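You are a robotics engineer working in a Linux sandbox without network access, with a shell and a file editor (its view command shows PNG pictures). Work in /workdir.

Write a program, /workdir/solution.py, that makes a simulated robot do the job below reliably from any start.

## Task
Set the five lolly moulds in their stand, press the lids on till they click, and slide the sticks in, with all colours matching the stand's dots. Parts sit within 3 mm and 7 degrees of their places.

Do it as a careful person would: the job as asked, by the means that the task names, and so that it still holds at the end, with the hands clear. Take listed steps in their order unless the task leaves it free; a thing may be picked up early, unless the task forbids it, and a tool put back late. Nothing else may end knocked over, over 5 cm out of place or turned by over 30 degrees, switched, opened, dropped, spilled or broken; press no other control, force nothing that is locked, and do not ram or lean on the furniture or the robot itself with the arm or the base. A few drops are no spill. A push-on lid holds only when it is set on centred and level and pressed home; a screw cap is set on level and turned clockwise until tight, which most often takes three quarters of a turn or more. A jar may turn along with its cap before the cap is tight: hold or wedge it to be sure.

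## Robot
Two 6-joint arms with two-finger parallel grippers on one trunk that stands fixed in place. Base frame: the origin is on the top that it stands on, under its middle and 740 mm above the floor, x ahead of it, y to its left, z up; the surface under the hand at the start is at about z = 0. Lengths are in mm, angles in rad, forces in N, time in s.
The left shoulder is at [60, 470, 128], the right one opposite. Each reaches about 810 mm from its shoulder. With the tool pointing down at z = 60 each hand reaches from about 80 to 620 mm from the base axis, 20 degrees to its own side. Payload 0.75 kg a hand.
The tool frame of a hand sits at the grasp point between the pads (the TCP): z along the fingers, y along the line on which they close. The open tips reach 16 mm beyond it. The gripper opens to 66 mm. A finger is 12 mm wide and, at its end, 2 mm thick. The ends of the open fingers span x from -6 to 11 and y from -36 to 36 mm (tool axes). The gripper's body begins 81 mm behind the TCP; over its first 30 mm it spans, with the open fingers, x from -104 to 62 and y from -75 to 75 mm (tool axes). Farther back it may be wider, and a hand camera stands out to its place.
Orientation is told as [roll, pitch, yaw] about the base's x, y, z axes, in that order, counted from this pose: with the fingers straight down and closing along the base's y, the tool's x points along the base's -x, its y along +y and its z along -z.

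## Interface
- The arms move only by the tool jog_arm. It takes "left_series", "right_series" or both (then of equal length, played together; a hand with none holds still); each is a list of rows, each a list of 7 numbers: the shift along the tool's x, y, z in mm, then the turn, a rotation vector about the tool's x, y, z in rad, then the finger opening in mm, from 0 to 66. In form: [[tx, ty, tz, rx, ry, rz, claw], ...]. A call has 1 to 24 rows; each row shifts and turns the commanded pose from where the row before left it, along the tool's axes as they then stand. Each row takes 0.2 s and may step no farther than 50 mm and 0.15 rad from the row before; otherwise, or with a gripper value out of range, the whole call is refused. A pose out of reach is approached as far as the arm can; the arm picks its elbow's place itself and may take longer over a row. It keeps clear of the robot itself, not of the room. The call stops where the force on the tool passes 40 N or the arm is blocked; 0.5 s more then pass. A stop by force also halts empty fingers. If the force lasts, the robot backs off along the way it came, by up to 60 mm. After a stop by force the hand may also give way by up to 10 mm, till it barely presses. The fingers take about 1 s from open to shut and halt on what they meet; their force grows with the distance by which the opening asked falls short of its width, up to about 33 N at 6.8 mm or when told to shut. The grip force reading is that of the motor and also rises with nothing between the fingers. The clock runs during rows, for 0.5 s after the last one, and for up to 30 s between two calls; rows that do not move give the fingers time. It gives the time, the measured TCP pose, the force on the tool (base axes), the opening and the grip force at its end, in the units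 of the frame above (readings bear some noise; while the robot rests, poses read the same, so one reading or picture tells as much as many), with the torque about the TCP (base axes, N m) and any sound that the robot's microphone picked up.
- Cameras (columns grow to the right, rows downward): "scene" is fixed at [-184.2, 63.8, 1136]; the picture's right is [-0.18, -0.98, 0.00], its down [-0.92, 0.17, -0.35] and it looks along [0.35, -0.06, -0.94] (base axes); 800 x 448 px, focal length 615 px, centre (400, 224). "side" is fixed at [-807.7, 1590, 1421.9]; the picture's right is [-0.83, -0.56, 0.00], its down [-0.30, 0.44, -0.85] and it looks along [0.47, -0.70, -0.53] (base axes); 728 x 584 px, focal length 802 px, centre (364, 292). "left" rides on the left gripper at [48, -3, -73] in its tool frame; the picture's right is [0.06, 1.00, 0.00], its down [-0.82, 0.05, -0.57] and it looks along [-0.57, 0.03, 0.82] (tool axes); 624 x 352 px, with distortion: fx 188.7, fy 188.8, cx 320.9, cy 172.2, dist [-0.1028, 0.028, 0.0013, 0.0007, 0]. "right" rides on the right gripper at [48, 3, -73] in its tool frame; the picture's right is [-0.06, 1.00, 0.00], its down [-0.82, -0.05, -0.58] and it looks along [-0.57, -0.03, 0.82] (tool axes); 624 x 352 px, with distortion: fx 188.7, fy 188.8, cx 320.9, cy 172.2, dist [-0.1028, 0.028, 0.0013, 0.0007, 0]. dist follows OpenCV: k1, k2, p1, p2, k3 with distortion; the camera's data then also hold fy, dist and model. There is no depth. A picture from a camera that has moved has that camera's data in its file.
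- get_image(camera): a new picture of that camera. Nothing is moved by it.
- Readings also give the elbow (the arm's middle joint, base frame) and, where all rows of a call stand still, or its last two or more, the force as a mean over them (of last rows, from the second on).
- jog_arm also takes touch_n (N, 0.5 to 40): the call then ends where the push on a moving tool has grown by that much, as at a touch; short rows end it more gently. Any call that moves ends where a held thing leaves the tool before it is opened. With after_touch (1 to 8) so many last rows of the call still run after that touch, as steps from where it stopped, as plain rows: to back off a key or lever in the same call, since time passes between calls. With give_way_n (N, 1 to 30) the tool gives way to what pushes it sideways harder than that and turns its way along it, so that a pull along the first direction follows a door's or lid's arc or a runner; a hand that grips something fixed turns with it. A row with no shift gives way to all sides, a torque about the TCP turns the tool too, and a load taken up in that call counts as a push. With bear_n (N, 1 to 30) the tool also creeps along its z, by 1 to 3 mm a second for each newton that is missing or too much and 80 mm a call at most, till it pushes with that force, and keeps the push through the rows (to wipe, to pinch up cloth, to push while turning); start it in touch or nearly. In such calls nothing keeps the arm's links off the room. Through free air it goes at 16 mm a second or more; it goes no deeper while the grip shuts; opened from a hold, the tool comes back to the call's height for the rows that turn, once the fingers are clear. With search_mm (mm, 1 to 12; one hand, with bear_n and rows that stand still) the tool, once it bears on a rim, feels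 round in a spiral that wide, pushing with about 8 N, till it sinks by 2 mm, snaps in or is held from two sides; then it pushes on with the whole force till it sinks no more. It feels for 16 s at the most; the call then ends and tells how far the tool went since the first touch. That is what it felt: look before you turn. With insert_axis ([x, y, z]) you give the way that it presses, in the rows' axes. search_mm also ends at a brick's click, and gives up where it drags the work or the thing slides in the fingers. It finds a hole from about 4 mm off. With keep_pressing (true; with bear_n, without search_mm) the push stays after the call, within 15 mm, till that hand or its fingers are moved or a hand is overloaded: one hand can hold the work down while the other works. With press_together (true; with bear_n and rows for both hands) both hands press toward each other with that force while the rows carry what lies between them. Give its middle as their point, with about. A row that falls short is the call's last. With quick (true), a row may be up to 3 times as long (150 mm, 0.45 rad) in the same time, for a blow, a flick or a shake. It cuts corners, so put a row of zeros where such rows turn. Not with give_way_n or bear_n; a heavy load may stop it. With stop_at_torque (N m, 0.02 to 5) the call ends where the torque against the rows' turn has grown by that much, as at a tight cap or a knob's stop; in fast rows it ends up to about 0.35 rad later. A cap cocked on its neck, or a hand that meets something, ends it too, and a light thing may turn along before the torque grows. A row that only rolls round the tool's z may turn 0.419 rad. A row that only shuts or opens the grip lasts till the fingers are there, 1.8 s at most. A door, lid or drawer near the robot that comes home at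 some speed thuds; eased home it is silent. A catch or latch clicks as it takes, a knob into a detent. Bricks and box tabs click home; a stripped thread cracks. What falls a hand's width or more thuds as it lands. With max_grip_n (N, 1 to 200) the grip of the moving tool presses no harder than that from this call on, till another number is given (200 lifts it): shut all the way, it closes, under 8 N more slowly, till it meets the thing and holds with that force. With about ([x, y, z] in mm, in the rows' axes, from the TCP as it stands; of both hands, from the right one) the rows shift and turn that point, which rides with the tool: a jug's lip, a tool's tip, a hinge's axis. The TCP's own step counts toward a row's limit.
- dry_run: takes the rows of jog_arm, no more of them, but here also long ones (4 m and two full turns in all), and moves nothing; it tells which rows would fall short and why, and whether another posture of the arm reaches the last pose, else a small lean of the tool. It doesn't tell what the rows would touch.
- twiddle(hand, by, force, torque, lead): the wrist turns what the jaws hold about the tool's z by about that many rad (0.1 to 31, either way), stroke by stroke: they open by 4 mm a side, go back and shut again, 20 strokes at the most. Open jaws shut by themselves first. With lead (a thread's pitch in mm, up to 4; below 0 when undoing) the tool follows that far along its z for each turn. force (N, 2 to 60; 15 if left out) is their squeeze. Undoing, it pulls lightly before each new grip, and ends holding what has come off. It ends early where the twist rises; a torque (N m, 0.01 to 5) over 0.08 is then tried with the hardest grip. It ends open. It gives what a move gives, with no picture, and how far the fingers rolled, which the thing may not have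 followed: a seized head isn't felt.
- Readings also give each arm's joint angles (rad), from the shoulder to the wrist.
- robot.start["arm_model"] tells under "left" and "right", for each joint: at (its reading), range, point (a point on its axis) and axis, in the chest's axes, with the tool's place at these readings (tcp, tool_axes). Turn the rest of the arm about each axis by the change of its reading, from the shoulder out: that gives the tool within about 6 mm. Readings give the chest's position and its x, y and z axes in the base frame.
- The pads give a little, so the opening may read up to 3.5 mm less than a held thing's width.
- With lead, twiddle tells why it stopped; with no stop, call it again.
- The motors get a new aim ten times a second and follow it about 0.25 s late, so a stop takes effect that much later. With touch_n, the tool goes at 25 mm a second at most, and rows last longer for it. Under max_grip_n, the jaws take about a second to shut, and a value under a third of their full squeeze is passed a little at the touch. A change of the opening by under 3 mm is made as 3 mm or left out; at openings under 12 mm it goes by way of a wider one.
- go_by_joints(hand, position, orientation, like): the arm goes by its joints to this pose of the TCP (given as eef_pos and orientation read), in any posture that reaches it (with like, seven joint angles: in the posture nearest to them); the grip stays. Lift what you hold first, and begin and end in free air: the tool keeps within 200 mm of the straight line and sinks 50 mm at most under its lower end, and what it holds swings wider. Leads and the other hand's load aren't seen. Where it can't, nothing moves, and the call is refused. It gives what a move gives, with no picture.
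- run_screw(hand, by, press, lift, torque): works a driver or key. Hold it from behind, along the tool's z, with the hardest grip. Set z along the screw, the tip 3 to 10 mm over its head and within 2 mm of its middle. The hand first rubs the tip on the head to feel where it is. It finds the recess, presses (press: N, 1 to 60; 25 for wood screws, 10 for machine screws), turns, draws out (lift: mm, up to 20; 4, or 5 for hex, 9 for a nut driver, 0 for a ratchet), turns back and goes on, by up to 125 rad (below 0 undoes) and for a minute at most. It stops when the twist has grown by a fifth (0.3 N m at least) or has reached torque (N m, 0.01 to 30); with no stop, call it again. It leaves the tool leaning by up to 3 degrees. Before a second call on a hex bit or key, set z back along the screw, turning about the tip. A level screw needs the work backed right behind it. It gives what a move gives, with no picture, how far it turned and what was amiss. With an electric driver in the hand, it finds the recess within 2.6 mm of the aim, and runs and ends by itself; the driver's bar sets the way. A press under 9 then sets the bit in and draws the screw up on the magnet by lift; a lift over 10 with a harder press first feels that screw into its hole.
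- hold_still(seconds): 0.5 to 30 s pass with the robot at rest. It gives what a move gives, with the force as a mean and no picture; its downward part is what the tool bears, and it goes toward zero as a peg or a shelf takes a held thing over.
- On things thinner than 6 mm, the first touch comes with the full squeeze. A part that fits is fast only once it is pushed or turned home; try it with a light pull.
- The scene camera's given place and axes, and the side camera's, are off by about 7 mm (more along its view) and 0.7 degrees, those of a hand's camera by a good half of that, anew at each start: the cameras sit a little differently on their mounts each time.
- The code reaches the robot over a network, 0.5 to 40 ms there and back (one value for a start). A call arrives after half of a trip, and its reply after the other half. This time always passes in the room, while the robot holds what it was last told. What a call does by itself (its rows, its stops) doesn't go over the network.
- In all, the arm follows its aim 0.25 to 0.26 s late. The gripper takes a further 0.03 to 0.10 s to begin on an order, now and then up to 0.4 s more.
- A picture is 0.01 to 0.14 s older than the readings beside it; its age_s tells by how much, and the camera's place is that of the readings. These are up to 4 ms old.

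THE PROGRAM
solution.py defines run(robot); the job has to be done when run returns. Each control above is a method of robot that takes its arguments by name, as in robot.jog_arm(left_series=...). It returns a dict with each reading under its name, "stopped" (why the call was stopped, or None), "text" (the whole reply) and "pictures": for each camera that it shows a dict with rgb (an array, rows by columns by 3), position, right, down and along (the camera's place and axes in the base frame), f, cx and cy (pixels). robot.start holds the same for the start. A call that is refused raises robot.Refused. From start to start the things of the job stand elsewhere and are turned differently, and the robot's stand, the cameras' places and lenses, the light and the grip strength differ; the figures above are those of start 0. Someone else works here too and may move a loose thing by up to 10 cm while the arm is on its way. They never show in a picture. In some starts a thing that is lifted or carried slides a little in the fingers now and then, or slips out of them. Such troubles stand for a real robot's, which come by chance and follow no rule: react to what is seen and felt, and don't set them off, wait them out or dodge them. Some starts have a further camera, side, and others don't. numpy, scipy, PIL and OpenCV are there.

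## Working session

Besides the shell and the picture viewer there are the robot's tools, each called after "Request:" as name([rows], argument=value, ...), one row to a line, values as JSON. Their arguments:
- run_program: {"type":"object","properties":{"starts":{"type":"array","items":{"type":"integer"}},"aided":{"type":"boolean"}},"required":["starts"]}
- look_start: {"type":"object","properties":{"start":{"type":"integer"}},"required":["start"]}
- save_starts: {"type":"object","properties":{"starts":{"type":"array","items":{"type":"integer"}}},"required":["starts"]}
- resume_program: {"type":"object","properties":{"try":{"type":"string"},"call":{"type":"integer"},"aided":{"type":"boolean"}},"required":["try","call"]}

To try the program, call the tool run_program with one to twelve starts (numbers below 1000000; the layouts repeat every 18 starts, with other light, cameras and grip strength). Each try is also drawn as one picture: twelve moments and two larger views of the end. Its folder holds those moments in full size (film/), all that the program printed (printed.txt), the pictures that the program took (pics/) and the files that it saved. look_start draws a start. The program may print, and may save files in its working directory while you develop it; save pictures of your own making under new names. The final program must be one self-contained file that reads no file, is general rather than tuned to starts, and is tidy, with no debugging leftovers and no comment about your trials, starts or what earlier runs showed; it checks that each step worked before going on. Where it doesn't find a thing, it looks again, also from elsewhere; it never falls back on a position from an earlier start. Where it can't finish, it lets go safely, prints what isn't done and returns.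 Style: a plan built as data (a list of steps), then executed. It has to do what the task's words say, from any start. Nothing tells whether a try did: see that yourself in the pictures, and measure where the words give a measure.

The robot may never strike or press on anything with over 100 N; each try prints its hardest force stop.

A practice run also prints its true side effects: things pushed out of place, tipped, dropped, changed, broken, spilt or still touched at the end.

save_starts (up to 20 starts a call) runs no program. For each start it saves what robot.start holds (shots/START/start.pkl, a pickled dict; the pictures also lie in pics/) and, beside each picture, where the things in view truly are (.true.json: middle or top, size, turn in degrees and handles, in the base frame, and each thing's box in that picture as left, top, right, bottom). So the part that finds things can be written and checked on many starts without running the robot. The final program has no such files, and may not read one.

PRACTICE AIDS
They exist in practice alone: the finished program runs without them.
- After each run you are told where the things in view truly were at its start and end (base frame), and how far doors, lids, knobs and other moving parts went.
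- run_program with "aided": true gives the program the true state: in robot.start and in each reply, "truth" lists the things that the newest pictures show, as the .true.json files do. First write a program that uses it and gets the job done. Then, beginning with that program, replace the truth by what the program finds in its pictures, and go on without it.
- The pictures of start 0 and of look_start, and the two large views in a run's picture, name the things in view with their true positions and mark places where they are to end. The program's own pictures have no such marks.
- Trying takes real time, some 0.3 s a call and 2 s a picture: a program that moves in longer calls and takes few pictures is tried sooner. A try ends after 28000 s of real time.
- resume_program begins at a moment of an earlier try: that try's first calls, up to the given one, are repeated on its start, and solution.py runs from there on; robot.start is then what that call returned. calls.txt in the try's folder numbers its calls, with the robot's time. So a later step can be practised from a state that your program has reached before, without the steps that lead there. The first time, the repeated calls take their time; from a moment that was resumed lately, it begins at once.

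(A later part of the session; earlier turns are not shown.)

```bash
cd /workdir && ls && wc -l src/*.py dev/*.py && cat src/a_geometry.py src/b_arm.py src/c_shapes.py
```

```text
dev
pics
runs
shots
solution.py
src
start0
v
   101 src/a_geometry.py
   201 src/b_arm.py
   173 src/c_shapes.py
   181 src/d_vision.py
   105 src/e_stand.py
   113 src/f_finding.py
   100 src/g_room.py
   135 src/h_job.py
   190 src/i_handling.py
   137 src/j_fitting.py
    32 src/z_run.py
    31 dev/ba0.py
    29 dev/ba1.py
     7 dev/ba2.py
     7 dev/build.py
    30 dev/cal0.py
    22 dev/card.py
    20 dev/carve.py
    50 dev/common_tail.py
    46 dev/core.py
     7 dev/d1.py
    13 dev/d2.py
    41 dev/dims.py
    24 dev/dims1.py
     6 dev/fits.py
    53 dev/harness.py
    15 dev/j1.py
    14 dev/l1.py
    11 dev/lay.py
    10 dev/mont.py
    10 dev/r1.py
    76 dev/rb.py
    21 dev/s1.py
    13 dev/s2.py
     9 dev/show.py
    10 dev/t1.py
    22 dev/t10.py
     9 dev/t2.py
    39 dev/t3.py
    14 dev/t4.py
    31 dev/t5.py
    29 dev/t6.py
    11 dev/t7.py
    11 dev/t8.py
     6 dev/t9.py
    25 dev/tail_a.py
    12 dev/tail_run.py
    18 dev/tail_survey.py
    23 dev/vis0.py
  2293 total
"""Lolly set: seat five moulds in their stand, press the lids on, slide the sticks in.

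Each arm first learns its joint offsets and its camera's mount from the stand's dots. The left hand
lifts each lying mould and passes it to the right hand, which does all the fitting. Parts are located
by fitting their outlines to the hand cameras' pictures: on the table, in the fingers and in place.
Lengths are in mm and angles in rad; a pose is a 4 x 4 matrix.
"""
from collections import namedtuple
from dataclasses import dataclass
from itertools import combinations, product

import cv2
import numpy as np
from scipy.optimize import least_squares, linear_sum_assignment
from scipy.spatial.transform import Rotation


class Trouble(Exception):
    """A step did not work out."""


# ---------------------------------------------------------------- poses

def rx(a):
    c, s = np.cos(a), np.sin(a)
    return np.array([[1, 0, 0], [0, c, -s], [0, s, c]])


def ry(a):
    c, s = np.cos(a), np.sin(a)
    return np.array([[c, 0, s], [0, 1, 0], [-s, 0, c]])


def rz(a):
    c, s = np.cos(a), np.sin(a)
    return np.array([[c, -s, 0], [s, c, 0], [0, 0, 1]])


def pose(place=(0, 0, 0), turn=np.eye(3)):
    T = np.eye(4)
    T[:3, :3], T[:3, 3] = turn, place
    return T


def shift(x=0.0, y=0.0, z=0.0):
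    return pose((x, y, z))


def turned(turn):
    return pose((0, 0, 0), turn)


def inv(T):
    return pose(-T[:3, :3].T @ T[:3, 3], T[:3, :3].T)


def apply(T, points):
    return np.asarray(points, float) @ T[:3, :3].T + T[:3, 3]


def to_vector(T):
    return np.r_[T[:3, 3], Rotation.from_matrix(T[:3, :3]).as_rotvec()]


def from_vector(v):
    return pose(v[:3], Rotation.from_rotvec(v[3:6]).as_matrix())


def norm(v):
    return np.linalg.norm(v, axis=-1)


def unit(v):
    return v / np.maximum(norm(v), 1e-9)[..., None]


def apart(A, B):
    """Distance and angle between two poses."""
    v = to_vector(inv(A) @ B)
    return norm(v[:3]), norm(v[3:])


def blend(A, B, share):
    return A @ from_vector(to_vector(inv(A) @ B) * share)


def heading(v):
    return np.arctan2(v[1], v[0])


DOWN = np.diag([-1.0, 1.0, -1.0])
HALF_TURN = turned(rz(np.pi))


def hand_down(x, y, z, yaw=0.0, pitch=0.0, roll=0.0):
    return pose((x, y, z), rz(yaw) @ ry(pitch) @ rx(roll) @ DOWN)


def nearer_twin(T, like):
    """Of a part's two poses that look the same, the one nearer to `like`."""
    return T if T[:3, 0] @ like[:3, 0] >= 0 else T @ HALF_TURN


# ---------------------------------------------------------------- the arms

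MIRROR = {"right": 1, "left": -1}
SHOULDER = np.array([60.0, -470.0, 128.0])
UPPER_ARM, FOREARM, HAND = np.array([60.0, 0.0, 300.0]), 300.0, 199.7
LOWEST = np.array([-3.05, -1.81, 0.04, -3.05, -1.83, -3.05])
HIGHEST = np.array([3.05, 1.22, 3.10, 3.05, 2.19, 3.05])
FRICTION = np.array([0.006, 0.011, 0.0095, 0.004, 0.003, 0.006])   # by how much a moving joint trails its aim
SAG = np.array([0.0, 0.016, 0.009, 0.0, -0.001, 0.0])              # by how much it hangs below its aim
OPEN = 66.0


def shoulder(side):
    return SHOULDER * [1, MIRROR[side], 1]


def forward(side, q):
    s = MIRROR[side]
    R = rz(s * q[0]) @ ry(q[1])
    place = shoulder(side) + R @ UPPER_ARM
    R = R @ ry(q[2])
    place = place + FOREARM * R[:, 2]
    R = R @ rz(s * q[3]) @ ry(q[4]) @ rz(s * q[5])
    return pose(place + HAND * R[:, 2], R)


def inverse(side, T):
    """Joint angles for a tool pose, elbow up and wrist bent down; None where it is out of reach."""
    s = MIRROR[side]
    wrist = T[:3, 3] - HAND * T[:3, 2] - shoulder(side)
    out, upper, crook = np.hypot(*wrist[:2]), norm(UPPER_ARM), np.arctan2(UPPER_ARM[0], UPPER_ARM[2])
    cosine = (wrist @ wrist - upper ** 2 - FOREARM ** 2) / (2 * upper * FOREARM)
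    if abs(cosine) > 1:
        return None
    bend = np.arccos(cosine)
    lift = np.arctan2(out, wrist[2]) - np.arctan2(FOREARM * np.sin(bend), upper + FOREARM * cosine) - crook
    W = (rz(heading(wrist)) @ ry(lift + bend + crook)).T @ T[:3, :3]
    return np.array([s * heading(wrist), lift, bend + crook, s * np.arctan2(W[1, 2], W[0, 2]),
                     np.arccos(np.clip(W[2, 2], -1, 1)), s * np.arctan2(W[2, 1], -W[2, 0])])


def jacobian(side, q, point=(0, 0, 0)):
    """How a point of the tool moves and turns (base axes) with each joint."""
    T = forward(side, q)
    columns = []
    for step in np.eye(6) * 1e-5:
        N = forward(side, q + step)
        spin = N[:3, :3] @ T[:3, :3].T
        columns.append(np.r_[apply(N, point) - apply(T, point), spin[2, 1], spin[0, 2], spin[1, 0]] / 1e-5)
    return np.array(columns).T


def read_tool(reply, side):
    roll, pitch, yaw = reply[side + "_orientation"]
    return hand_down(*reply[side + "_eef_pos"], yaw, pitch, roll)


def read_camera(picture):
    axes = np.c_[picture["right"], picture["down"], picture["along"]]
    return pose(picture["position"], Rotation.from_matrix(axes).as_matrix())


class Arm:
    """One arm. It is told true poses, and makes up for its joints' offsets, sag and friction."""

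    def __init__(self, robot, side):
        self.robot, self.side = robot, side
        self.offsets = np.zeros(6)                  # true joint angles less the read ones
        self.given_mount = inv(read_tool(robot.start, side)) @ read_camera(robot.start["pictures"][side])
        self.mount = self.given_mount               # the camera's true pose on the tool
        self.read_bias = np.zeros(6)                # joint angles by the pictures' data less those by the readings
        self.trim, self.way = -SAG, np.zeros(6)     # mean aim less reading; which way each joint last went
        self.opening, self.heard, self.load = OPEN, "", None
        self.white = np.ones(3)
        self.note(robot.start)
        self.aim = self.read + self.trim

    @property
    def joints(self):
        return self.read + self.offsets

    @property
    def tool(self):
        return forward(self.side, self.joints)

    def note(self, reply):
        read = inverse(self.side, read_tool(reply, self.side))
        if read is None or reply[self.side + "_joint angles"][3] < 0.45:
            read = np.delete(reply[self.side + "_joint angles"], 2)
        self.read = read + self.read_bias
        self.width, self.grip_force = reply[self.side + "_width"], reply[self.side + "_grip_force"]
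        self.heard += str(reply.get("heard") or "")
        self.reply = reply

    def solve(self, T, margin=0.05):
        """True joint angles for a tool pose, or None if they are not well within the arm's range."""
        q = inverse(self.side, T)
        if q is None or q[2] < 0.4 or q[4] < 0.25:
            return None
        read = q - self.offsets
        return q if np.all(read > LOWEST + margin) and np.all(read < HIGHEST - margin) else None

    def reset_aim(self):
        """Aim at where the arm is, by a call that takes its aim whole instead of as a step."""
        self.aim, self.way = np.clip(self.read + self.trim, LOWEST, HIGHEST), np.zeros(6)
        self.aim[2] = max(self.aim[2], 0.35)
        T = forward(self.side, self.aim)
        self.note(self.robot.go_by_joints(
            hand=self.side, position=T[:3, 3].tolist(), like=np.insert(self.aim, 2, 0.0).tolist(),
            orientation=Rotation.from_matrix(T[:3, :3] @ DOWN).as_euler("xyz").tolist()))

    def send(self, aims, rest=0, **options):
        """Go through these aims, in rows that the robot accepts. Tells why it was stopped, if it was."""
        rows, last = [], self.aim
        for aim in aims:
            distance, angle = apart(forward(self.side, last), forward(self.side, aim))
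            parts = int(max(distance / 44, angle / 0.13)) + 1
            poses = [forward(self.side, last + (aim - last) * k / parts) for k in range(parts + 1)]
            rows += [to_vector(inv(A) @ B).tolist() + [self.opening] for A, B in zip(poses, poses[1:])]
            last = aim
        rows += [[0.0] * 6 + [self.opening]] * rest
        self.aim = last
        for first in range(0, len(rows), 24):
            self.note(self.robot.jog_arm(**{self.side + "_series": rows[first:first + 24]}, **options))
            if self.reply["stopped"]:
                return self.reply["stopped"]
        return None

    def aims_along(self, path):
        aims, last = [], self.joints
        for q in path:
            self.way = np.where(np.abs(q - last) > 0.0012, np.sign(q - last), self.way)
            last = np.where(np.abs(q - last) > 0.0012, q, last)
            aims.append(q - self.offsets + self.trim + FRICTION * self.way)
        return aims

    def follow(self, path, rest=0, free=True):
        """Go through these true joint angles. In free air, what is left between aim and reading is learnt."""
        before = self.read
        stopped = self.send(self.aims_along(path), rest)
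        if stopped:
            self.reset_aim()
            raise Trouble(f"the {self.side} arm was stopped: {stopped}")
        if free:
            lead = self.aim - self.read
            moved = np.abs(self.read - before) > 0.002
            self.trim = np.where(moved, 0.3 * self.trim + 0.7 * (lead - FRICTION * self.way), self.trim)
            self.trim = np.clip(self.trim, lead - FRICTION, lead + FRICTION)

    def line_to(self, T, pace=30.0):
        distance, angle = apart(self.tool, T)
        count = int(max(distance / pace, angle * 350 / pace)) + 1
        path = [inverse(self.side, blend(self.tool, T, k / count)) for k in range(1, count + 1)]
        if any(q is None for q in path) or np.abs(np.diff([self.joints] + path, axis=0)).max() > 1:
            raise Trouble(f"the {self.side} arm cannot go straight there")
        return path

    def move(self, T, pace=30.0, rest=0, free=True):
        self.follow(self.line_to(T, pace), rest, free)

    def settle(self, T, within=1.0, point=(0, 0, 0), tries=6):
        """Bring a point of the tool to its place. The light wrist joints take up what the heavy ones stick short of."""
        for _ in range(tries):
            miss = np.r_[apply(T, point) - apply(self.tool, point),
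                         Rotation.from_matrix(T[:3, :3] @ self.tool[:3, :3].T).as_rotvec()]
            if norm(miss[:3] @ T[:3, :3] * [1, 1, 0.5]) < within and norm(miss[3:]) < 0.008 + 0.008 * within:
                return
            J = jacobian(self.side, self.joints, point)
            step = np.linalg.lstsq(J, miss, rcond=None)[0]
            loose = np.abs(step) > [0.003, 0.004, 0.004, 0, 0, 0]
            weights = np.array([1, 1, 0.3, 40, 40, 40])
            step = np.zeros(6)
            step[loose] = np.linalg.lstsq(J[:, loose] * weights[:, None], miss * weights, rcond=None)[0]
            self.nudge(step)

    def nudge(self, step):
        """Move the joints by small steps, each from the edge of its friction."""
        go = np.abs(step) > 0.0008
        self.way = np.where(go, np.sign(step), self.way)
        before = self.read
        stopped = self.send([np.where(go, self.read + step + self.trim + FRICTION * self.way, self.aim)])
        if stopped:
            self.reset_aim()
            raise Trouble(f"the {self.side} arm was stopped: {stopped}")
        lead = self.aim - self.read
        self.trim = np.where(np.abs(self.read - before) > 0.001, 0.3 * self.trim + 0.7 * (lead - FRICTION * self.way), self.trim)
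        self.trim = np.clip(self.trim, lead - FRICTION, lead + FRICTION)

    def grip(self, opening, **options):
        self.opening = float(opening)
        self.send([], rest=1, **options)

    def look(self):
        picture = self.robot.get_image(camera=self.side)["pictures"][self.side]
        read = inverse(self.side, read_camera(picture) @ inv(self.given_mount))
        if read is not None and np.abs(read - self.read).max() < 0.02:
            self.read_bias = self.read_bias + 0.6 * (read - self.read)
            self.read = read
        return View(picture, self)


# ---------------------------------------------------------------- shapes
# A part's x runs along its width, its y along its thickness and its z up, as it stands in the stand.

Ring = namedtuple("Ring", "half_x half_y radius z")
Edges = namedtuple("Edges", "points tangents outward outer")


def ring_points(ring, counts):
    """Points round a rounded rectangle, counter-clockwise, with their outward normals."""
    n_x, n_y, n_corner = counts
    core = np.array([ring.half_x, ring.half_y]) - ring.radius
    bend = (np.arange(n_corner) + 0.5) / n_corner * np.pi / 2
    along_x, along_y = (np.arange(n_x) + 0.5) / n_x, (np.arange(n_y) + 0.5) / n_y
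    angle = np.r_[np.zeros(n_y), bend, np.full(n_x, np.pi / 2), bend + np.pi / 2]
    x = np.r_[np.ones(n_y + n_corner), 1 - 2 * along_x, -np.ones(n_corner)]
    y = np.r_[2 * along_y - 1, np.ones(n_x + 2 * n_corner)]
    normals = np.c_[np.cos(angle), np.sin(angle), 0 * angle]
    half = np.c_[x * core[0], y * core[1], 0 * x] + ring.radius * normals
    return np.r_[half, -half] + [0, 0, ring.z], np.r_[normals, -normals]


def ring_counts(ring, step):
    return (int(round(2 * (ring.half_x - ring.radius) / step)), int(round(2 * (ring.half_y - ring.radius) / step)),
            max(2, int(round(1.6 * ring.radius / step))))


def round_about(normals):
    return np.c_[-normals[:, 1], normals[:, 0], 0 * normals[:, 0]]


class Loft:
    """The convex solid between two rings."""

    def __init__(self, low, high, step=2.0):
        self.low, self.high, self.step = Ring(*low), Ring(*high), step
        counts = ring_counts(self.high, step)
        self.bottom, self.normals = ring_points(self.low, counts)
        self.top, _ = ring_points(self.high, counts)
        self.tangents = round_about(self.normals)
        self.sides = unit(np.cross(self.tangents, self.top - self.bottom))
        self.bounds = np.array([f(np.r_[self.bottom, self.top], axis=0) for f in (np.min, np.max)])

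    def depth(self, points):
        """How deep points lie inside; below 0 outside."""
        low, high = np.array(self.low), np.array(self.high)
        share = np.clip((points[..., 2:] - low[3]) / (high[3] - low[3]), 0, 1)
        ring = low[:3] + share * (high - low)[:3]
        over = np.abs(points[..., :2]) - ring[..., :2] + ring[..., 2:]
        across = ring[..., 2] - norm(np.maximum(over, 0)) - np.minimum(over.max(-1), 0)
        return np.minimum(across, np.minimum(points[..., 2] - low[3], high[3] - points[..., 2]))

    def edges(self, eye):
        facing = np.einsum("ij,ij->i", unit(eye - self.top), self.sides)
        found = []
        for points, up in ((self.bottom, -1), (self.top, 1)):
            cap = up * (eye[2] - points[0, 2]) > 0
            seen = (facing > 0) | cap
            outward = self.sides + [0, 0, up]
            found.append(Edges(points[seen], self.tangents[seen], outward[seen], ((facing > 0) != cap)[seen]))
        count = max(2, int((self.high.z - self.low.z) / self.step))
        share = ((np.arange(count) + 0.5) / count)[:, None]
        for i in np.nonzero((facing > 0) != (np.roll(facing, -1) > 0))[0]:
            j = (i + 1) % len(facing)
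            mix = facing[i] / (facing[i] - facing[j])
            a, b, side = (v[i] + mix * (v[j] - v[i]) for v in (self.bottom, self.top, self.sides))
            found.append(Edges(a + share * (b - a), np.tile(unit(b - a), (count, 1)), np.tile(side, (count, 1)),
                               np.ones(count, bool)))
        return found


class Pebble(Loft):
    """A block with all its edges rounded, so that only its outline shows."""

    def __init__(self, half_x, half_y, radius, low, high):
        super().__init__((half_x, half_y, radius, low), (half_x, half_y, radius, high))
        self.radius = radius
        self.core = Loft(*[(half_x - radius, half_y - radius, 0.2, z) for z in (low + radius, high - radius)], step=1.5)

    def edges(self, eye):
        points, tangents, outward, outer = map(np.concatenate, zip(*self.core.edges(eye)))
        aside = unit(np.cross(tangents, points - eye))
        aside *= np.sign(np.sum(aside * outward, 1))[:, None]
        return [Edges(*(column[outer] for column in (points + self.radius * aside, tangents, aside, outer)))]


class Mark:
    """A ring on a face that looks up: a dot, or the brim of a hollow. `within` is a brim that it is seen through."""

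    def __init__(self, ring, at=(0, 0), step=2.0, within=None):
        self.ring, self.within = Ring(*ring), within and Loft(within[:3] + (within[3] - 1,), within[:3] + (within[3] + 1,))
        points, self.normals = ring_points(self.ring, ring_counts(self.ring, step))
        self.points = points + [*at, 0]

    def edges(self, eye):
        seen = np.full(len(self.points), eye[2] > self.ring.z + 1)
        if self.within and seen.any():
            share = (self.within.low.z + 1 - self.ring.z) / (eye[2] - self.ring.z)
            seen = self.within.depth(self.points + share * (eye - self.points)) > 0.5
        return [Edges(self.points[seen], round_about(self.normals[seen]), self.normals[seen], np.zeros(seen.sum(), bool))]


class Shape:
    def __init__(self, solids, marks=()):
        self.solids, self.marks = list(solids), list(marks)

    def hides(self, points, eye, skip=None, margin=-0.2):
        """Which points lie behind this shape as seen from the eye."""
        hidden, sight = np.zeros(len(points), bool), eye - points + 1e-9
        for solid in self.solids:
            if solid is not skip:
                ends = (solid.bounds[:, None] + np.array([-margin, margin])[:, None, None] - points) / sight
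                first, last = np.maximum(ends.min(0).max(1), 0), np.minimum(ends.max(0).min(1), 1)
                near = first < last
                if near.any():
                    share = first[near, None] + np.linspace(0.04, 0.96, 9) * (last - first)[near, None]
                    hidden[near] |= solid.depth(points[near, None] + share[..., None] * sight[near, None]).max(1) > -margin
        return hidden

    def edges(self, eye):
        found = []
        for piece in self.solids + self.marks:
            mine = Edges(*map(np.concatenate, zip(*piece.edges(eye))))
            seen = ~self.hides(mine.points, eye, skip=piece) if piece in self.solids else slice(None)
            found.append([column[seen] for column in mine])
        return Edges(*map(np.concatenate, zip(*found)))


def box(xs, ys, zs):
    return np.array([xs, ys, zs], float).T


def box_points(corners, step=10.0):
    """Points on a box's faces."""
    lines = [np.linspace(a, b, int(np.ceil((b - a) / step)) + 1) for a, b in corners.T]
    grid = np.stack(np.meshgrid(*lines, indexing="ij"), -1).reshape(-1, 3)
    return grid[((grid == corners[0]) | (grid == corners[1])).any(1)]


Kind = namedtuple("Kind", "name shape boxes")

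MOULD_LENGTH, COLLAR = 85.0, 15.0      # a mould's origin is the middle of its mouth
MOULD = Kind("mould", Shape([Loft((23, 14, 5, -COLLAR), (23, 14, 5, 0)),
                             Loft((17, 8.8, 4, -MOULD_LENGTH), (21, 11.5, 4, -COLLAR))], [Mark((19.7, 10.6, 3, 0))]),
             [box((-23, 23), (-14, 14), (-COLLAR, 0)), box((-20, 20), (-11, 11), (-MOULD_LENGTH, -COLLAR))])

LID_HEIGHT, LID_FLOOR = 17.0, 10.0     # a lid's origin is the middle of its underside
LID = Kind("lid", Shape([Loft((26, 17, 5.5, 0), (26, 17, 5.5, LID_HEIGHT))], [Mark((23.9, 15, 3.8, LID_HEIGHT))]),
           [box((-26, 26), (-17, 17), (0, LID_HEIGHT))])

STICK_LENGTH, HANDLE = 103.0, 44.0     # a stick's origin is the middle of its top
STICK = Kind("stick", Shape([Pebble(10.05, 5.05, 2, -HANDLE, 0), Loft((5.1, 1.2, 0.2, 5 - STICK_LENGTH), (5.1, 1.2, 0.2, -HANDLE)),
                             Loft((3.1, 1.2, 0.2, -STICK_LENGTH), (5.1, 1.2, 0.2, 5 - STICK_LENGTH), 1.2)]),
             [box((-10.5, 10.5), (-5.5, 5.5), (-HANDLE, 0)), box((-5.5, 5.5), (-1.5, 1.5), (-STICK_LENGTH, -HANDLE))])

STICK_TOP, HOLDER_TOP, STICK_PITCH = 109.0, 64.0, 34.0
HOLDER = Kind("stick holder", Shape([Loft((22, 83, 1, 0), (22, 83, 1, HOLDER_TOP), 5)]),
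              [box((-22, 22), (-83, 83), (0, HOLDER_TOP))])

CARD = Kind("card", Shape([Loft((148.5, 210, 1, -1.5), (148.5, 210, 1, 0), 16)]),     # its z points out of its face
            [box((-149, 149), (-211, 211), (-60, 0)), box((-80, 70), (-211, 211), (-130, -60))])


@dataclass(eq=False)
class Thing:
    kind: Kind
    pose: np.ndarray
    colour: str = None
    lost: bool = False      # then the pose is where it was last known to be

    def __str__(self):
        return f"{self.colour or ''} {self.kind.name}".strip()
```

```bash
cd /workdir && cat src/d_vision.py src/e_stand.py
```

```text
# ---------------------------------------------------------------- pictures

HUES = {"red": 0.0, "orange": 25.0, "yellow": 47.0, "green": 122.0, "blue": 220.0}
HUE_LIMITS = (-40.0, 11.0, 36.0, 75.0, 170.0, 260.0)
FINGER_OUTLINE = np.array([(-1, 0, 16), (9.5, 0, 16), (17.6, 18, -25), (23, 30, -33), (25, 140, -33), (-70, 140, -60),
                           (-70, 4, -60), (-21, 4.5, -48), (-14, 3, -25), (-1, 0, 16)])   # as the camera sees it, y from the pad


def name_hue(hue):
    index = np.searchsorted(HUE_LIMITS, (hue + 60) % 360 - 60) - 1
    return list(HUES)[index] if 0 <= index < len(HUES) else None


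def white_balance(pictures):
    """Gains that make the commonest near-grey tone of these pictures grey."""
    pixels = np.concatenate([p[:130:4, ::4].reshape(-1, 3) for p in pictures]).astype(float)
    pixels = np.log(pixels[(pixels.min(1) > 45) & (pixels.max(1) < 250)])
    tints, cast = pixels - pixels.mean(1, keepdims=True), np.zeros(3)
    for reach in (0.25, 0.15, 0.08, 0.05):
        near = norm(tints - cast) < reach
        cast = np.median(tints[near], axis=0) if near.any() else cast
    return np.exp(-cast)


class View:
    """A hand camera's picture, with where the camera truly was."""

    def __init__(self, picture, arm):
        self.raw, self.read, self.side, self.width = picture["rgb"], arm.read, arm.side, arm.width
        self.focal = np.array([picture["f"], picture.get("fy", picture["f"])])
        self.centre = np.array([picture["cx"], picture["cy"]]) - 0.5
        self.lens = np.array(picture.get("dist", np.zeros(5)), float)
        self.size = np.array(self.raw.shape[1::-1])
        self.update(arm)

    def update(self, arm):
        """Take over the arm's newest calibration."""
        self.tool = forward(self.side, self.read + arm.offsets)
        self.camera = self.tool @ arm.mount
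        self.eye = self.camera[:3, 3]
        self.rgb = cv2.GaussianBlur(self.raw.astype(np.float32) * arm.white.astype(np.float32), (0, 0), 0.6)
        self.hue, _, self.value = cv2.split(cv2.cvtColor(self.rgb, cv2.COLOR_RGB2HSV))
        self.strength = (self.value - self.rgb.min(2)) / (self.value + 15)
        self.tints, self.clear = {}, np.ones(self.raw.shape[:2], np.uint8)
        outline = np.linspace(FINGER_OUTLINE[:-1], FINGER_OUTLINE[1:], 8, axis=1).reshape(-1, 3) + [0, self.width / 2, 0]
        for s in (1, -1):
            pixels = self.lens_map(apply(inv(arm.mount), outline * [1, s, 1]))
            cv2.fillPoly(self.clear, [np.round(pixels).astype(np.int32)], 0)
        self.clear[-22:] = 0
        self.clear = cv2.erode(self.clear, np.ones((5, 5), np.uint8), borderValue=0)

    def lens_map(self, points):
        xy = points[..., :2] / np.maximum(points[..., 2:], 1e-3)
        xy = xy * np.minimum(1, 2.8 / np.maximum(norm(xy), 1e-9))[..., None]
        x, y = xy[..., 0], xy[..., 1]
        k1, k2, p1, p2, k3 = self.lens
        r2 = x * x + y * y
        gain = 1 + r2 * (k1 + r2 * (k2 + r2 * k3))
        bent = np.stack([x * gain + 2 * p1 * x * y + p2 * (r2 + 2 * x * x), y * gain + p1 * (r2 + 2 * y * y) + 2 * p2 * x * y], -1)
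        return bent * self.focal + self.centre

    def project(self, points):
        return self.lens_map(apply(inv(self.camera), points))

    def rays(self, pixels):
        K = np.array([[self.focal[0], 0, self.centre[0]], [0, self.focal[1], self.centre[1]], [0, 0, 1]])
        xy = cv2.undistortPointsIter(np.asarray(pixels, float).reshape(-1, 1, 2), K, self.lens, None, None, (3, 40, 1e-7))
        return unit(np.c_[xy[:, 0], np.ones(len(xy))]) @ self.camera[:3, :3].T

    def at_height(self, pixels, z):
        rays = self.rays(pixels)
        return self.eye + rays * ((z - self.eye[2]) / np.minimum(rays[:, 2], -0.05))[:, None]

    def sample(self, image, pixels, how=cv2.INTER_LINEAR):
        flat = np.asarray(pixels, np.float32).reshape(-1, 2)
        padded = np.resize(flat, (-(-len(flat) // 1024) or 1, 1024, 2))
        values = cv2.remap(image, padded, None, how)
        return values.reshape(-1, *image.shape[2:])[:len(flat)].reshape(np.shape(pixels)[:-1] + image.shape[2:])

    def shows(self, pixels):
        return self.sample(self.clear, pixels, cv2.INTER_NEAREST) > 0

    def tint(self, colour):
        """How much each pixel is of this colour, from 0 to 1. With no colour: how light and grey it is."""
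        if colour not in self.tints:
            if colour is None:
                share = 3.5 * np.log(self.rgb.min(2) + 25)
            else:
                index, hue = list(HUES).index(colour), (self.hue + 60) % 360 - 60
                inside = np.minimum(hue - HUE_LIMITS[index], HUE_LIMITS[index + 1] - hue)
                share = np.clip(0.7 + inside / 8, 0, 1) * np.clip((self.strength - 0.12) / 0.6, 0, 1)
            self.tints[colour] = share.astype(np.float32)
        return self.tints[colour]

    def sees(self, points, things, margin=1.2):
        """Which points lie in the picture, and behind neither the fingers nor these things."""
        seen = self.shows(self.project(points))
        for thing in things:
            to_own = inv(thing.pose)
            seen[seen] = ~thing.kind.shape.hides(apply(to_own, points[seen]), apply(to_own, self.eye), margin=margin)
        return seen

    def normals(self, edges, T):
        """The edges' outward normals in the picture, and how many pixels of edge each stands for, up to one."""
        points = apply(T, edges.points)
        along, out = (self.project(points + 0.1 * v @ T[:3, :3].T) - self.project(points) for v in (edges.tangents, edges.outward))
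        normals = unit(along[:, ::-1] * [1, -1])
        return normals * np.where(np.sum(normals * out, 1) < 0, -1, 1)[:, None], np.minimum(norm(along) * 20, 1)

    def outline(self, shape, T, behind=()):
        """The shape's edges that show, with their pixels, normals and weights."""
        edges = shape.edges(apply(inv(T), self.eye))
        seen = self.sees(apply(T, edges.points), behind)
        edges = Edges(*(column[seen] for column in edges))
        return edges, self.project(apply(T, edges.points)), *self.normals(edges, T)

    def find_edges(self, pixels, normals, reach, outer, tint):
        """How far along each normal the likeliest edge lies, and how plain it is."""
        steps = np.arange(-np.ceil(reach) - 2, np.ceil(reach) + 2.1, 0.5)
        lines = pixels[:, None] + steps[None, :, None] * normals[:, None]
        profile = self.sample(self.rgb, lines, cv2.INTER_CUBIC)
        change = profile[:, 2:] - profile[:, :-2]
        grey = change.mean(2, keepdims=True)
        slope = norm(grey + 1.8 * (change - grey))
        contrast = slope / (profile[:, 1:-1].mean(2) + 40)
        before, here, after = slope[:, 2:-4], slope[:, 3:-3], slope[:, 4:-2]
        plain = np.clip((contrast[:, 3:-3] - 0.015) / 0.07, 0, 1) * ((here >= before) & (here > after))
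        plain *= self.shows(lines[:, 4:-4])
        if tint is not None:
            share = self.sample(tint, lines)
            drop = np.clip(2.5 * (share[:, :-8] - share[:, 8:]), 0.15, 1)
            plain *= np.where(outer[:, None], drop, np.clip(2 * (share[:, :-8] + share[:, 8:]), 0.15, 1))
        score = plain * (1 + np.minimum(contrast[:, 3:-3], 0.5)) * np.exp(-(steps[4:-4] / reach) ** 2)
        best = (np.arange(len(pixels)), score.argmax(1))
        curve = np.minimum(before[best] - 2 * here[best] + after[best], -1e-6)
        return steps[4:-4][best[1]] + np.clip(0.25 * (before[best] - after[best]) / curve, -0.3, 0.3), plain[best]


Fit = namedtuple("Fit", "pose match count spread")


def fit(shape, guess, views, leeway, reaches=(4, 2.5, 1.5, 1), colour=None, behind=(), frame=None, start=None):
    """Fit a shape's edges to pictures.

    `leeway` is how far the pose may be from `guess`, along and about the axes of `frame` (its own if not given).
    Edges are sought ever nearer to the last fit, by `reaches` in mm. The result tells the share of the edges that were found, their number, and the pose's covariance.
    """
    frame = guess if frame is None else frame
    leeway = np.maximum(leeway, 1e-5)
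    tints = [colour and view.tint(colour) for view in views]
    change = np.zeros(6) if start is None else to_vector(inv(frame) @ start @ inv(guess) @ frame)
    placed = lambda c: frame @ from_vector(c) @ inv(frame) @ guess
    match, count, normal = 0.0, 0, np.eye(6)
    for reach in reaches:
        T, slopes, gaps, plains, weights, spans = placed(change), [], [], [], [], []
        for view, tint in zip(views, tints):
            edges, pixels, normals, weight = view.outline(shape, T, behind)
            if len(pixels):
                span = np.clip(reach * view.focal[0] / norm(apply(T, edges.points.mean(0)) - view.eye), 1.6, 16)
                gap, plain = view.find_edges(pixels, normals, span, edges.outer, tint)
                moved = [view.project(apply(placed(change + step), edges.points)) for step in np.diag(leeway) * 0.01]
                slopes.append(np.stack([np.sum((m - pixels) * normals, 1) for m in moved], 1) * 100)
                gaps.append(gap), plains.append(plain), weights.append(weight), spans.append(0 * gap + span)
        if not slopes:
            return Fit(T, 0.0, 0, np.diag(leeway ** 2))
        slopes, gaps, plains, weights, spans = map(np.concatenate, (slopes, gaps, plains, weights, spans))
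        step = np.zeros(6)
        for scale in np.outer([1, 0.7, 0.5, 0.4, 0.35, 0.35], spans):
            trust = weights * plains / (1 + ((gaps - slopes @ step) / scale) ** 2) ** 2
            normal = slopes.T @ (slopes * trust[:, None]) + np.eye(6)
            step = np.linalg.solve(normal, slopes.T @ (trust * gaps) - change / leeway)
        change = change + step * leeway
        count = weights.sum()
        match = np.sum(weights * np.minimum(2 * plains, 1) * (np.abs(gaps - slopes @ step) < 1.0)) / count
    return Fit(placed(change), match, count, np.linalg.inv(normal) * np.outer(leeway, leeway))


def leeway(across, up=0.0, turn=0.0, lean=0.0):
    return np.array([across, across, up, lean, lean, turn])


# ---------------------------------------------------------------- the stand, and calibrating by its dots

STAND_TOP = 84.0
SLOTS = np.array([100.0, 50.0, 0.0, -50.0, -100.0])
DOT_RADIUS = 5.8
DOTS = np.array([(x, y, STAND_TOP) for y in SLOTS for x in (-34.5, 34.5)])
DOT_MARKS = [Mark((DOT_RADIUS, DOT_RADIUS, DOT_RADIUS, STAND_TOP), dot[:2], 1.2) for dot in DOTS]
SLOT_MARKS = [Mark((21.75, 12.75, 4.6, STAND_TOP), (0, y), 2.5) for y in SLOTS]
STAND_FACE = Shape([], DOT_MARKS + SLOT_MARKS)

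STAND = Kind("stand", Shape([Loft((44, 135, 1, 0), (44, 135, 1, STAND_TOP), 8)]),
             [box((-44, 44), (-135, 135), (0, STAND_TOP)), box((-50, 50), (-135, 135), (0, 3))])

Spot = namedtuple("Spot", "pixel hue place")


def find_spots(view):
    """Round patches of colour that would be about a dot's size at the height of the stand's top."""
    spots = []
    for level in (0.2, 0.33, 0.45):
        count, labels, boxes, _ = cv2.connectedComponentsWithStats(((view.strength > level) & (view.value > 45)).astype(np.uint8))
        for k in range(1, count):
            x, y, w, h, area = boxes[k]
            if not 10 < area < 1500 or min(x, y) < 4 or x + w + 4 > view.size[0] or y + h + 4 > view.size[1]:
                continue
            window = np.s_[y - 4:y + h + 4, x - 4:x + w + 4]
            core = (labels[window] == k).astype(np.uint8)
            near, around = (cv2.dilate(core, np.ones((n, n), np.uint8)) > 0 for n in (5, 7))
            if not view.clear[window][near].all():
                continue
            tone = view.rgb[window] - view.rgb[window].mean(2, keepdims=True)
            inner = (core > 0) & (view.strength[window] >= np.median(view.strength[window][core > 0]))
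            ground = np.median(tone[around & ~near], axis=0)
            own = np.median(tone[inner], axis=0) - ground
            share = np.clip((tone[near] - ground) @ own / (own @ own + 1e-6), 0, 1)
            pixels = np.argwhere(near)[:, ::-1] + [x - 4, y - 4]
            if share.sum() < 8:
                continue
            middle = share @ pixels / share.sum()
            places = view.at_height(np.r_[[middle], pixels[share > 0.5]], STAND_TOP)
            radii = 2 * np.sqrt(np.abs(np.linalg.eigvalsh(np.cov(places[1:, :2].T)))) if len(places) > 4 else np.zeros(2)
            if 0.7 * DOT_RADIUS < radii[0] and radii[1] < min(1.45 * DOT_RADIUS, 1.45 * radii[0]) \
                    and all(norm(middle - spot.pixel) > 4 for spot in spots):
                hue = np.median((view.hue[window][inner] + 60) % 360 - 60)
                spots.append(Spot(middle, hue, places[0]))
    return spots


def match_dots(spots, hues=None):
    """The stand's pose and which spot is which dot, from a pair of like spots and those that line up with it.

    Without the slots' hues, every slot has to show a dot.
    """
    places, seen = np.array([spot.place for spot in spots]), np.array([spot.hue for spot in spots])
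    best = (0, None, {})
    for a in range(len(spots)):
        for b in range(len(spots)):
            span = places[b] - places[a]
            if span[0] <= 0 or not 55 < norm(span) < 85 or abs(seen[a] - seen[b]) > 14:
                continue
            for slot in range(len(SLOTS)):
                R, size = rz(heading(span)), norm(span) / (DOTS[1, 0] - DOTS[0, 0])
                expected = places[a] + size * (DOTS - DOTS[2 * slot]) @ R.T
                gaps = norm(expected[:, None] - places[None]) / (5 + 0.13 * norm(expected - places[a]))[:, None]
                if hues is not None:
                    gaps += np.abs(np.repeat(hues, 2)[:, None] - seen[None]) > np.where(seen < 80, 12, 35)
                pairs = {dot: spots[k] for dot, k in enumerate(gaps.argmin(1)) if gaps[dot, k] < 1}
                score = len(pairs) - gaps.min(1)[list(pairs)].sum() / 4
                if score > best[0] and (hues is not None or len({dot // 2 for dot in pairs}) == len(SLOTS)):
                    middle = np.mean([spot.place - R @ DOTS[dot] for dot, spot in pairs.items()], axis=0)
                    best = (score, pose(middle * [1, 1, 0], R), pairs)
    return best[1:] if len(best[2]) >= (7 if hues is None else 4) else (None, {})


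def calibrate(arms, sightings, stand):
    """Find the arms' joint offsets, their cameras' mounts and the stand's pose from views of the dots.

    Gives the stand's pose and the median miss in pixels.
    """
    per_arm = np.r_[np.full(6, 0.05), np.full(3, 4.0), np.full(3, 0.006)]
    scale = np.r_[200.0, 200.0, 0.5, np.tile(per_arm, len(arms))]

    def unpack(values):
        values = values * scale
        own = {arm.side: (v[:6], from_vector(v[6:]) @ arm.given_mount) for arm, v in zip(arms, values[3:].reshape(-1, 12))}
        return stand @ pose((*values[:2], 0), rz(values[2])), own

    def misses(values):
        place, own = unpack(values)
        found = []
        for view, pairs in sightings:
            offsets, mount = own[view.side]
            dots = apply(inv(forward(view.side, view.read + offsets) @ mount) @ place, DOTS[list(pairs)])
            found.append(view.lens_map(dots) - [spot.pixel for spot in pairs.values()])
        return np.r_[np.concatenate(found).ravel(), 0.2 * values]

    values = np.r_[np.zeros(3), np.concatenate([np.r_[arm.offsets, np.zeros(6)] for arm in arms])] / scale
    for loss, tolerance in (("soft_l1", 2.0), ("cauchy", 0.5)):
        values = least_squares(misses, values, loss=loss, f_scale=tolerance, max_nfev=40).x
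    place, own = unpack(values)
    for arm in arms:
        arm.offsets, arm.mount = own[arm.side]
    return place, np.median(np.abs(misses(values)[:-len(values)]))
```

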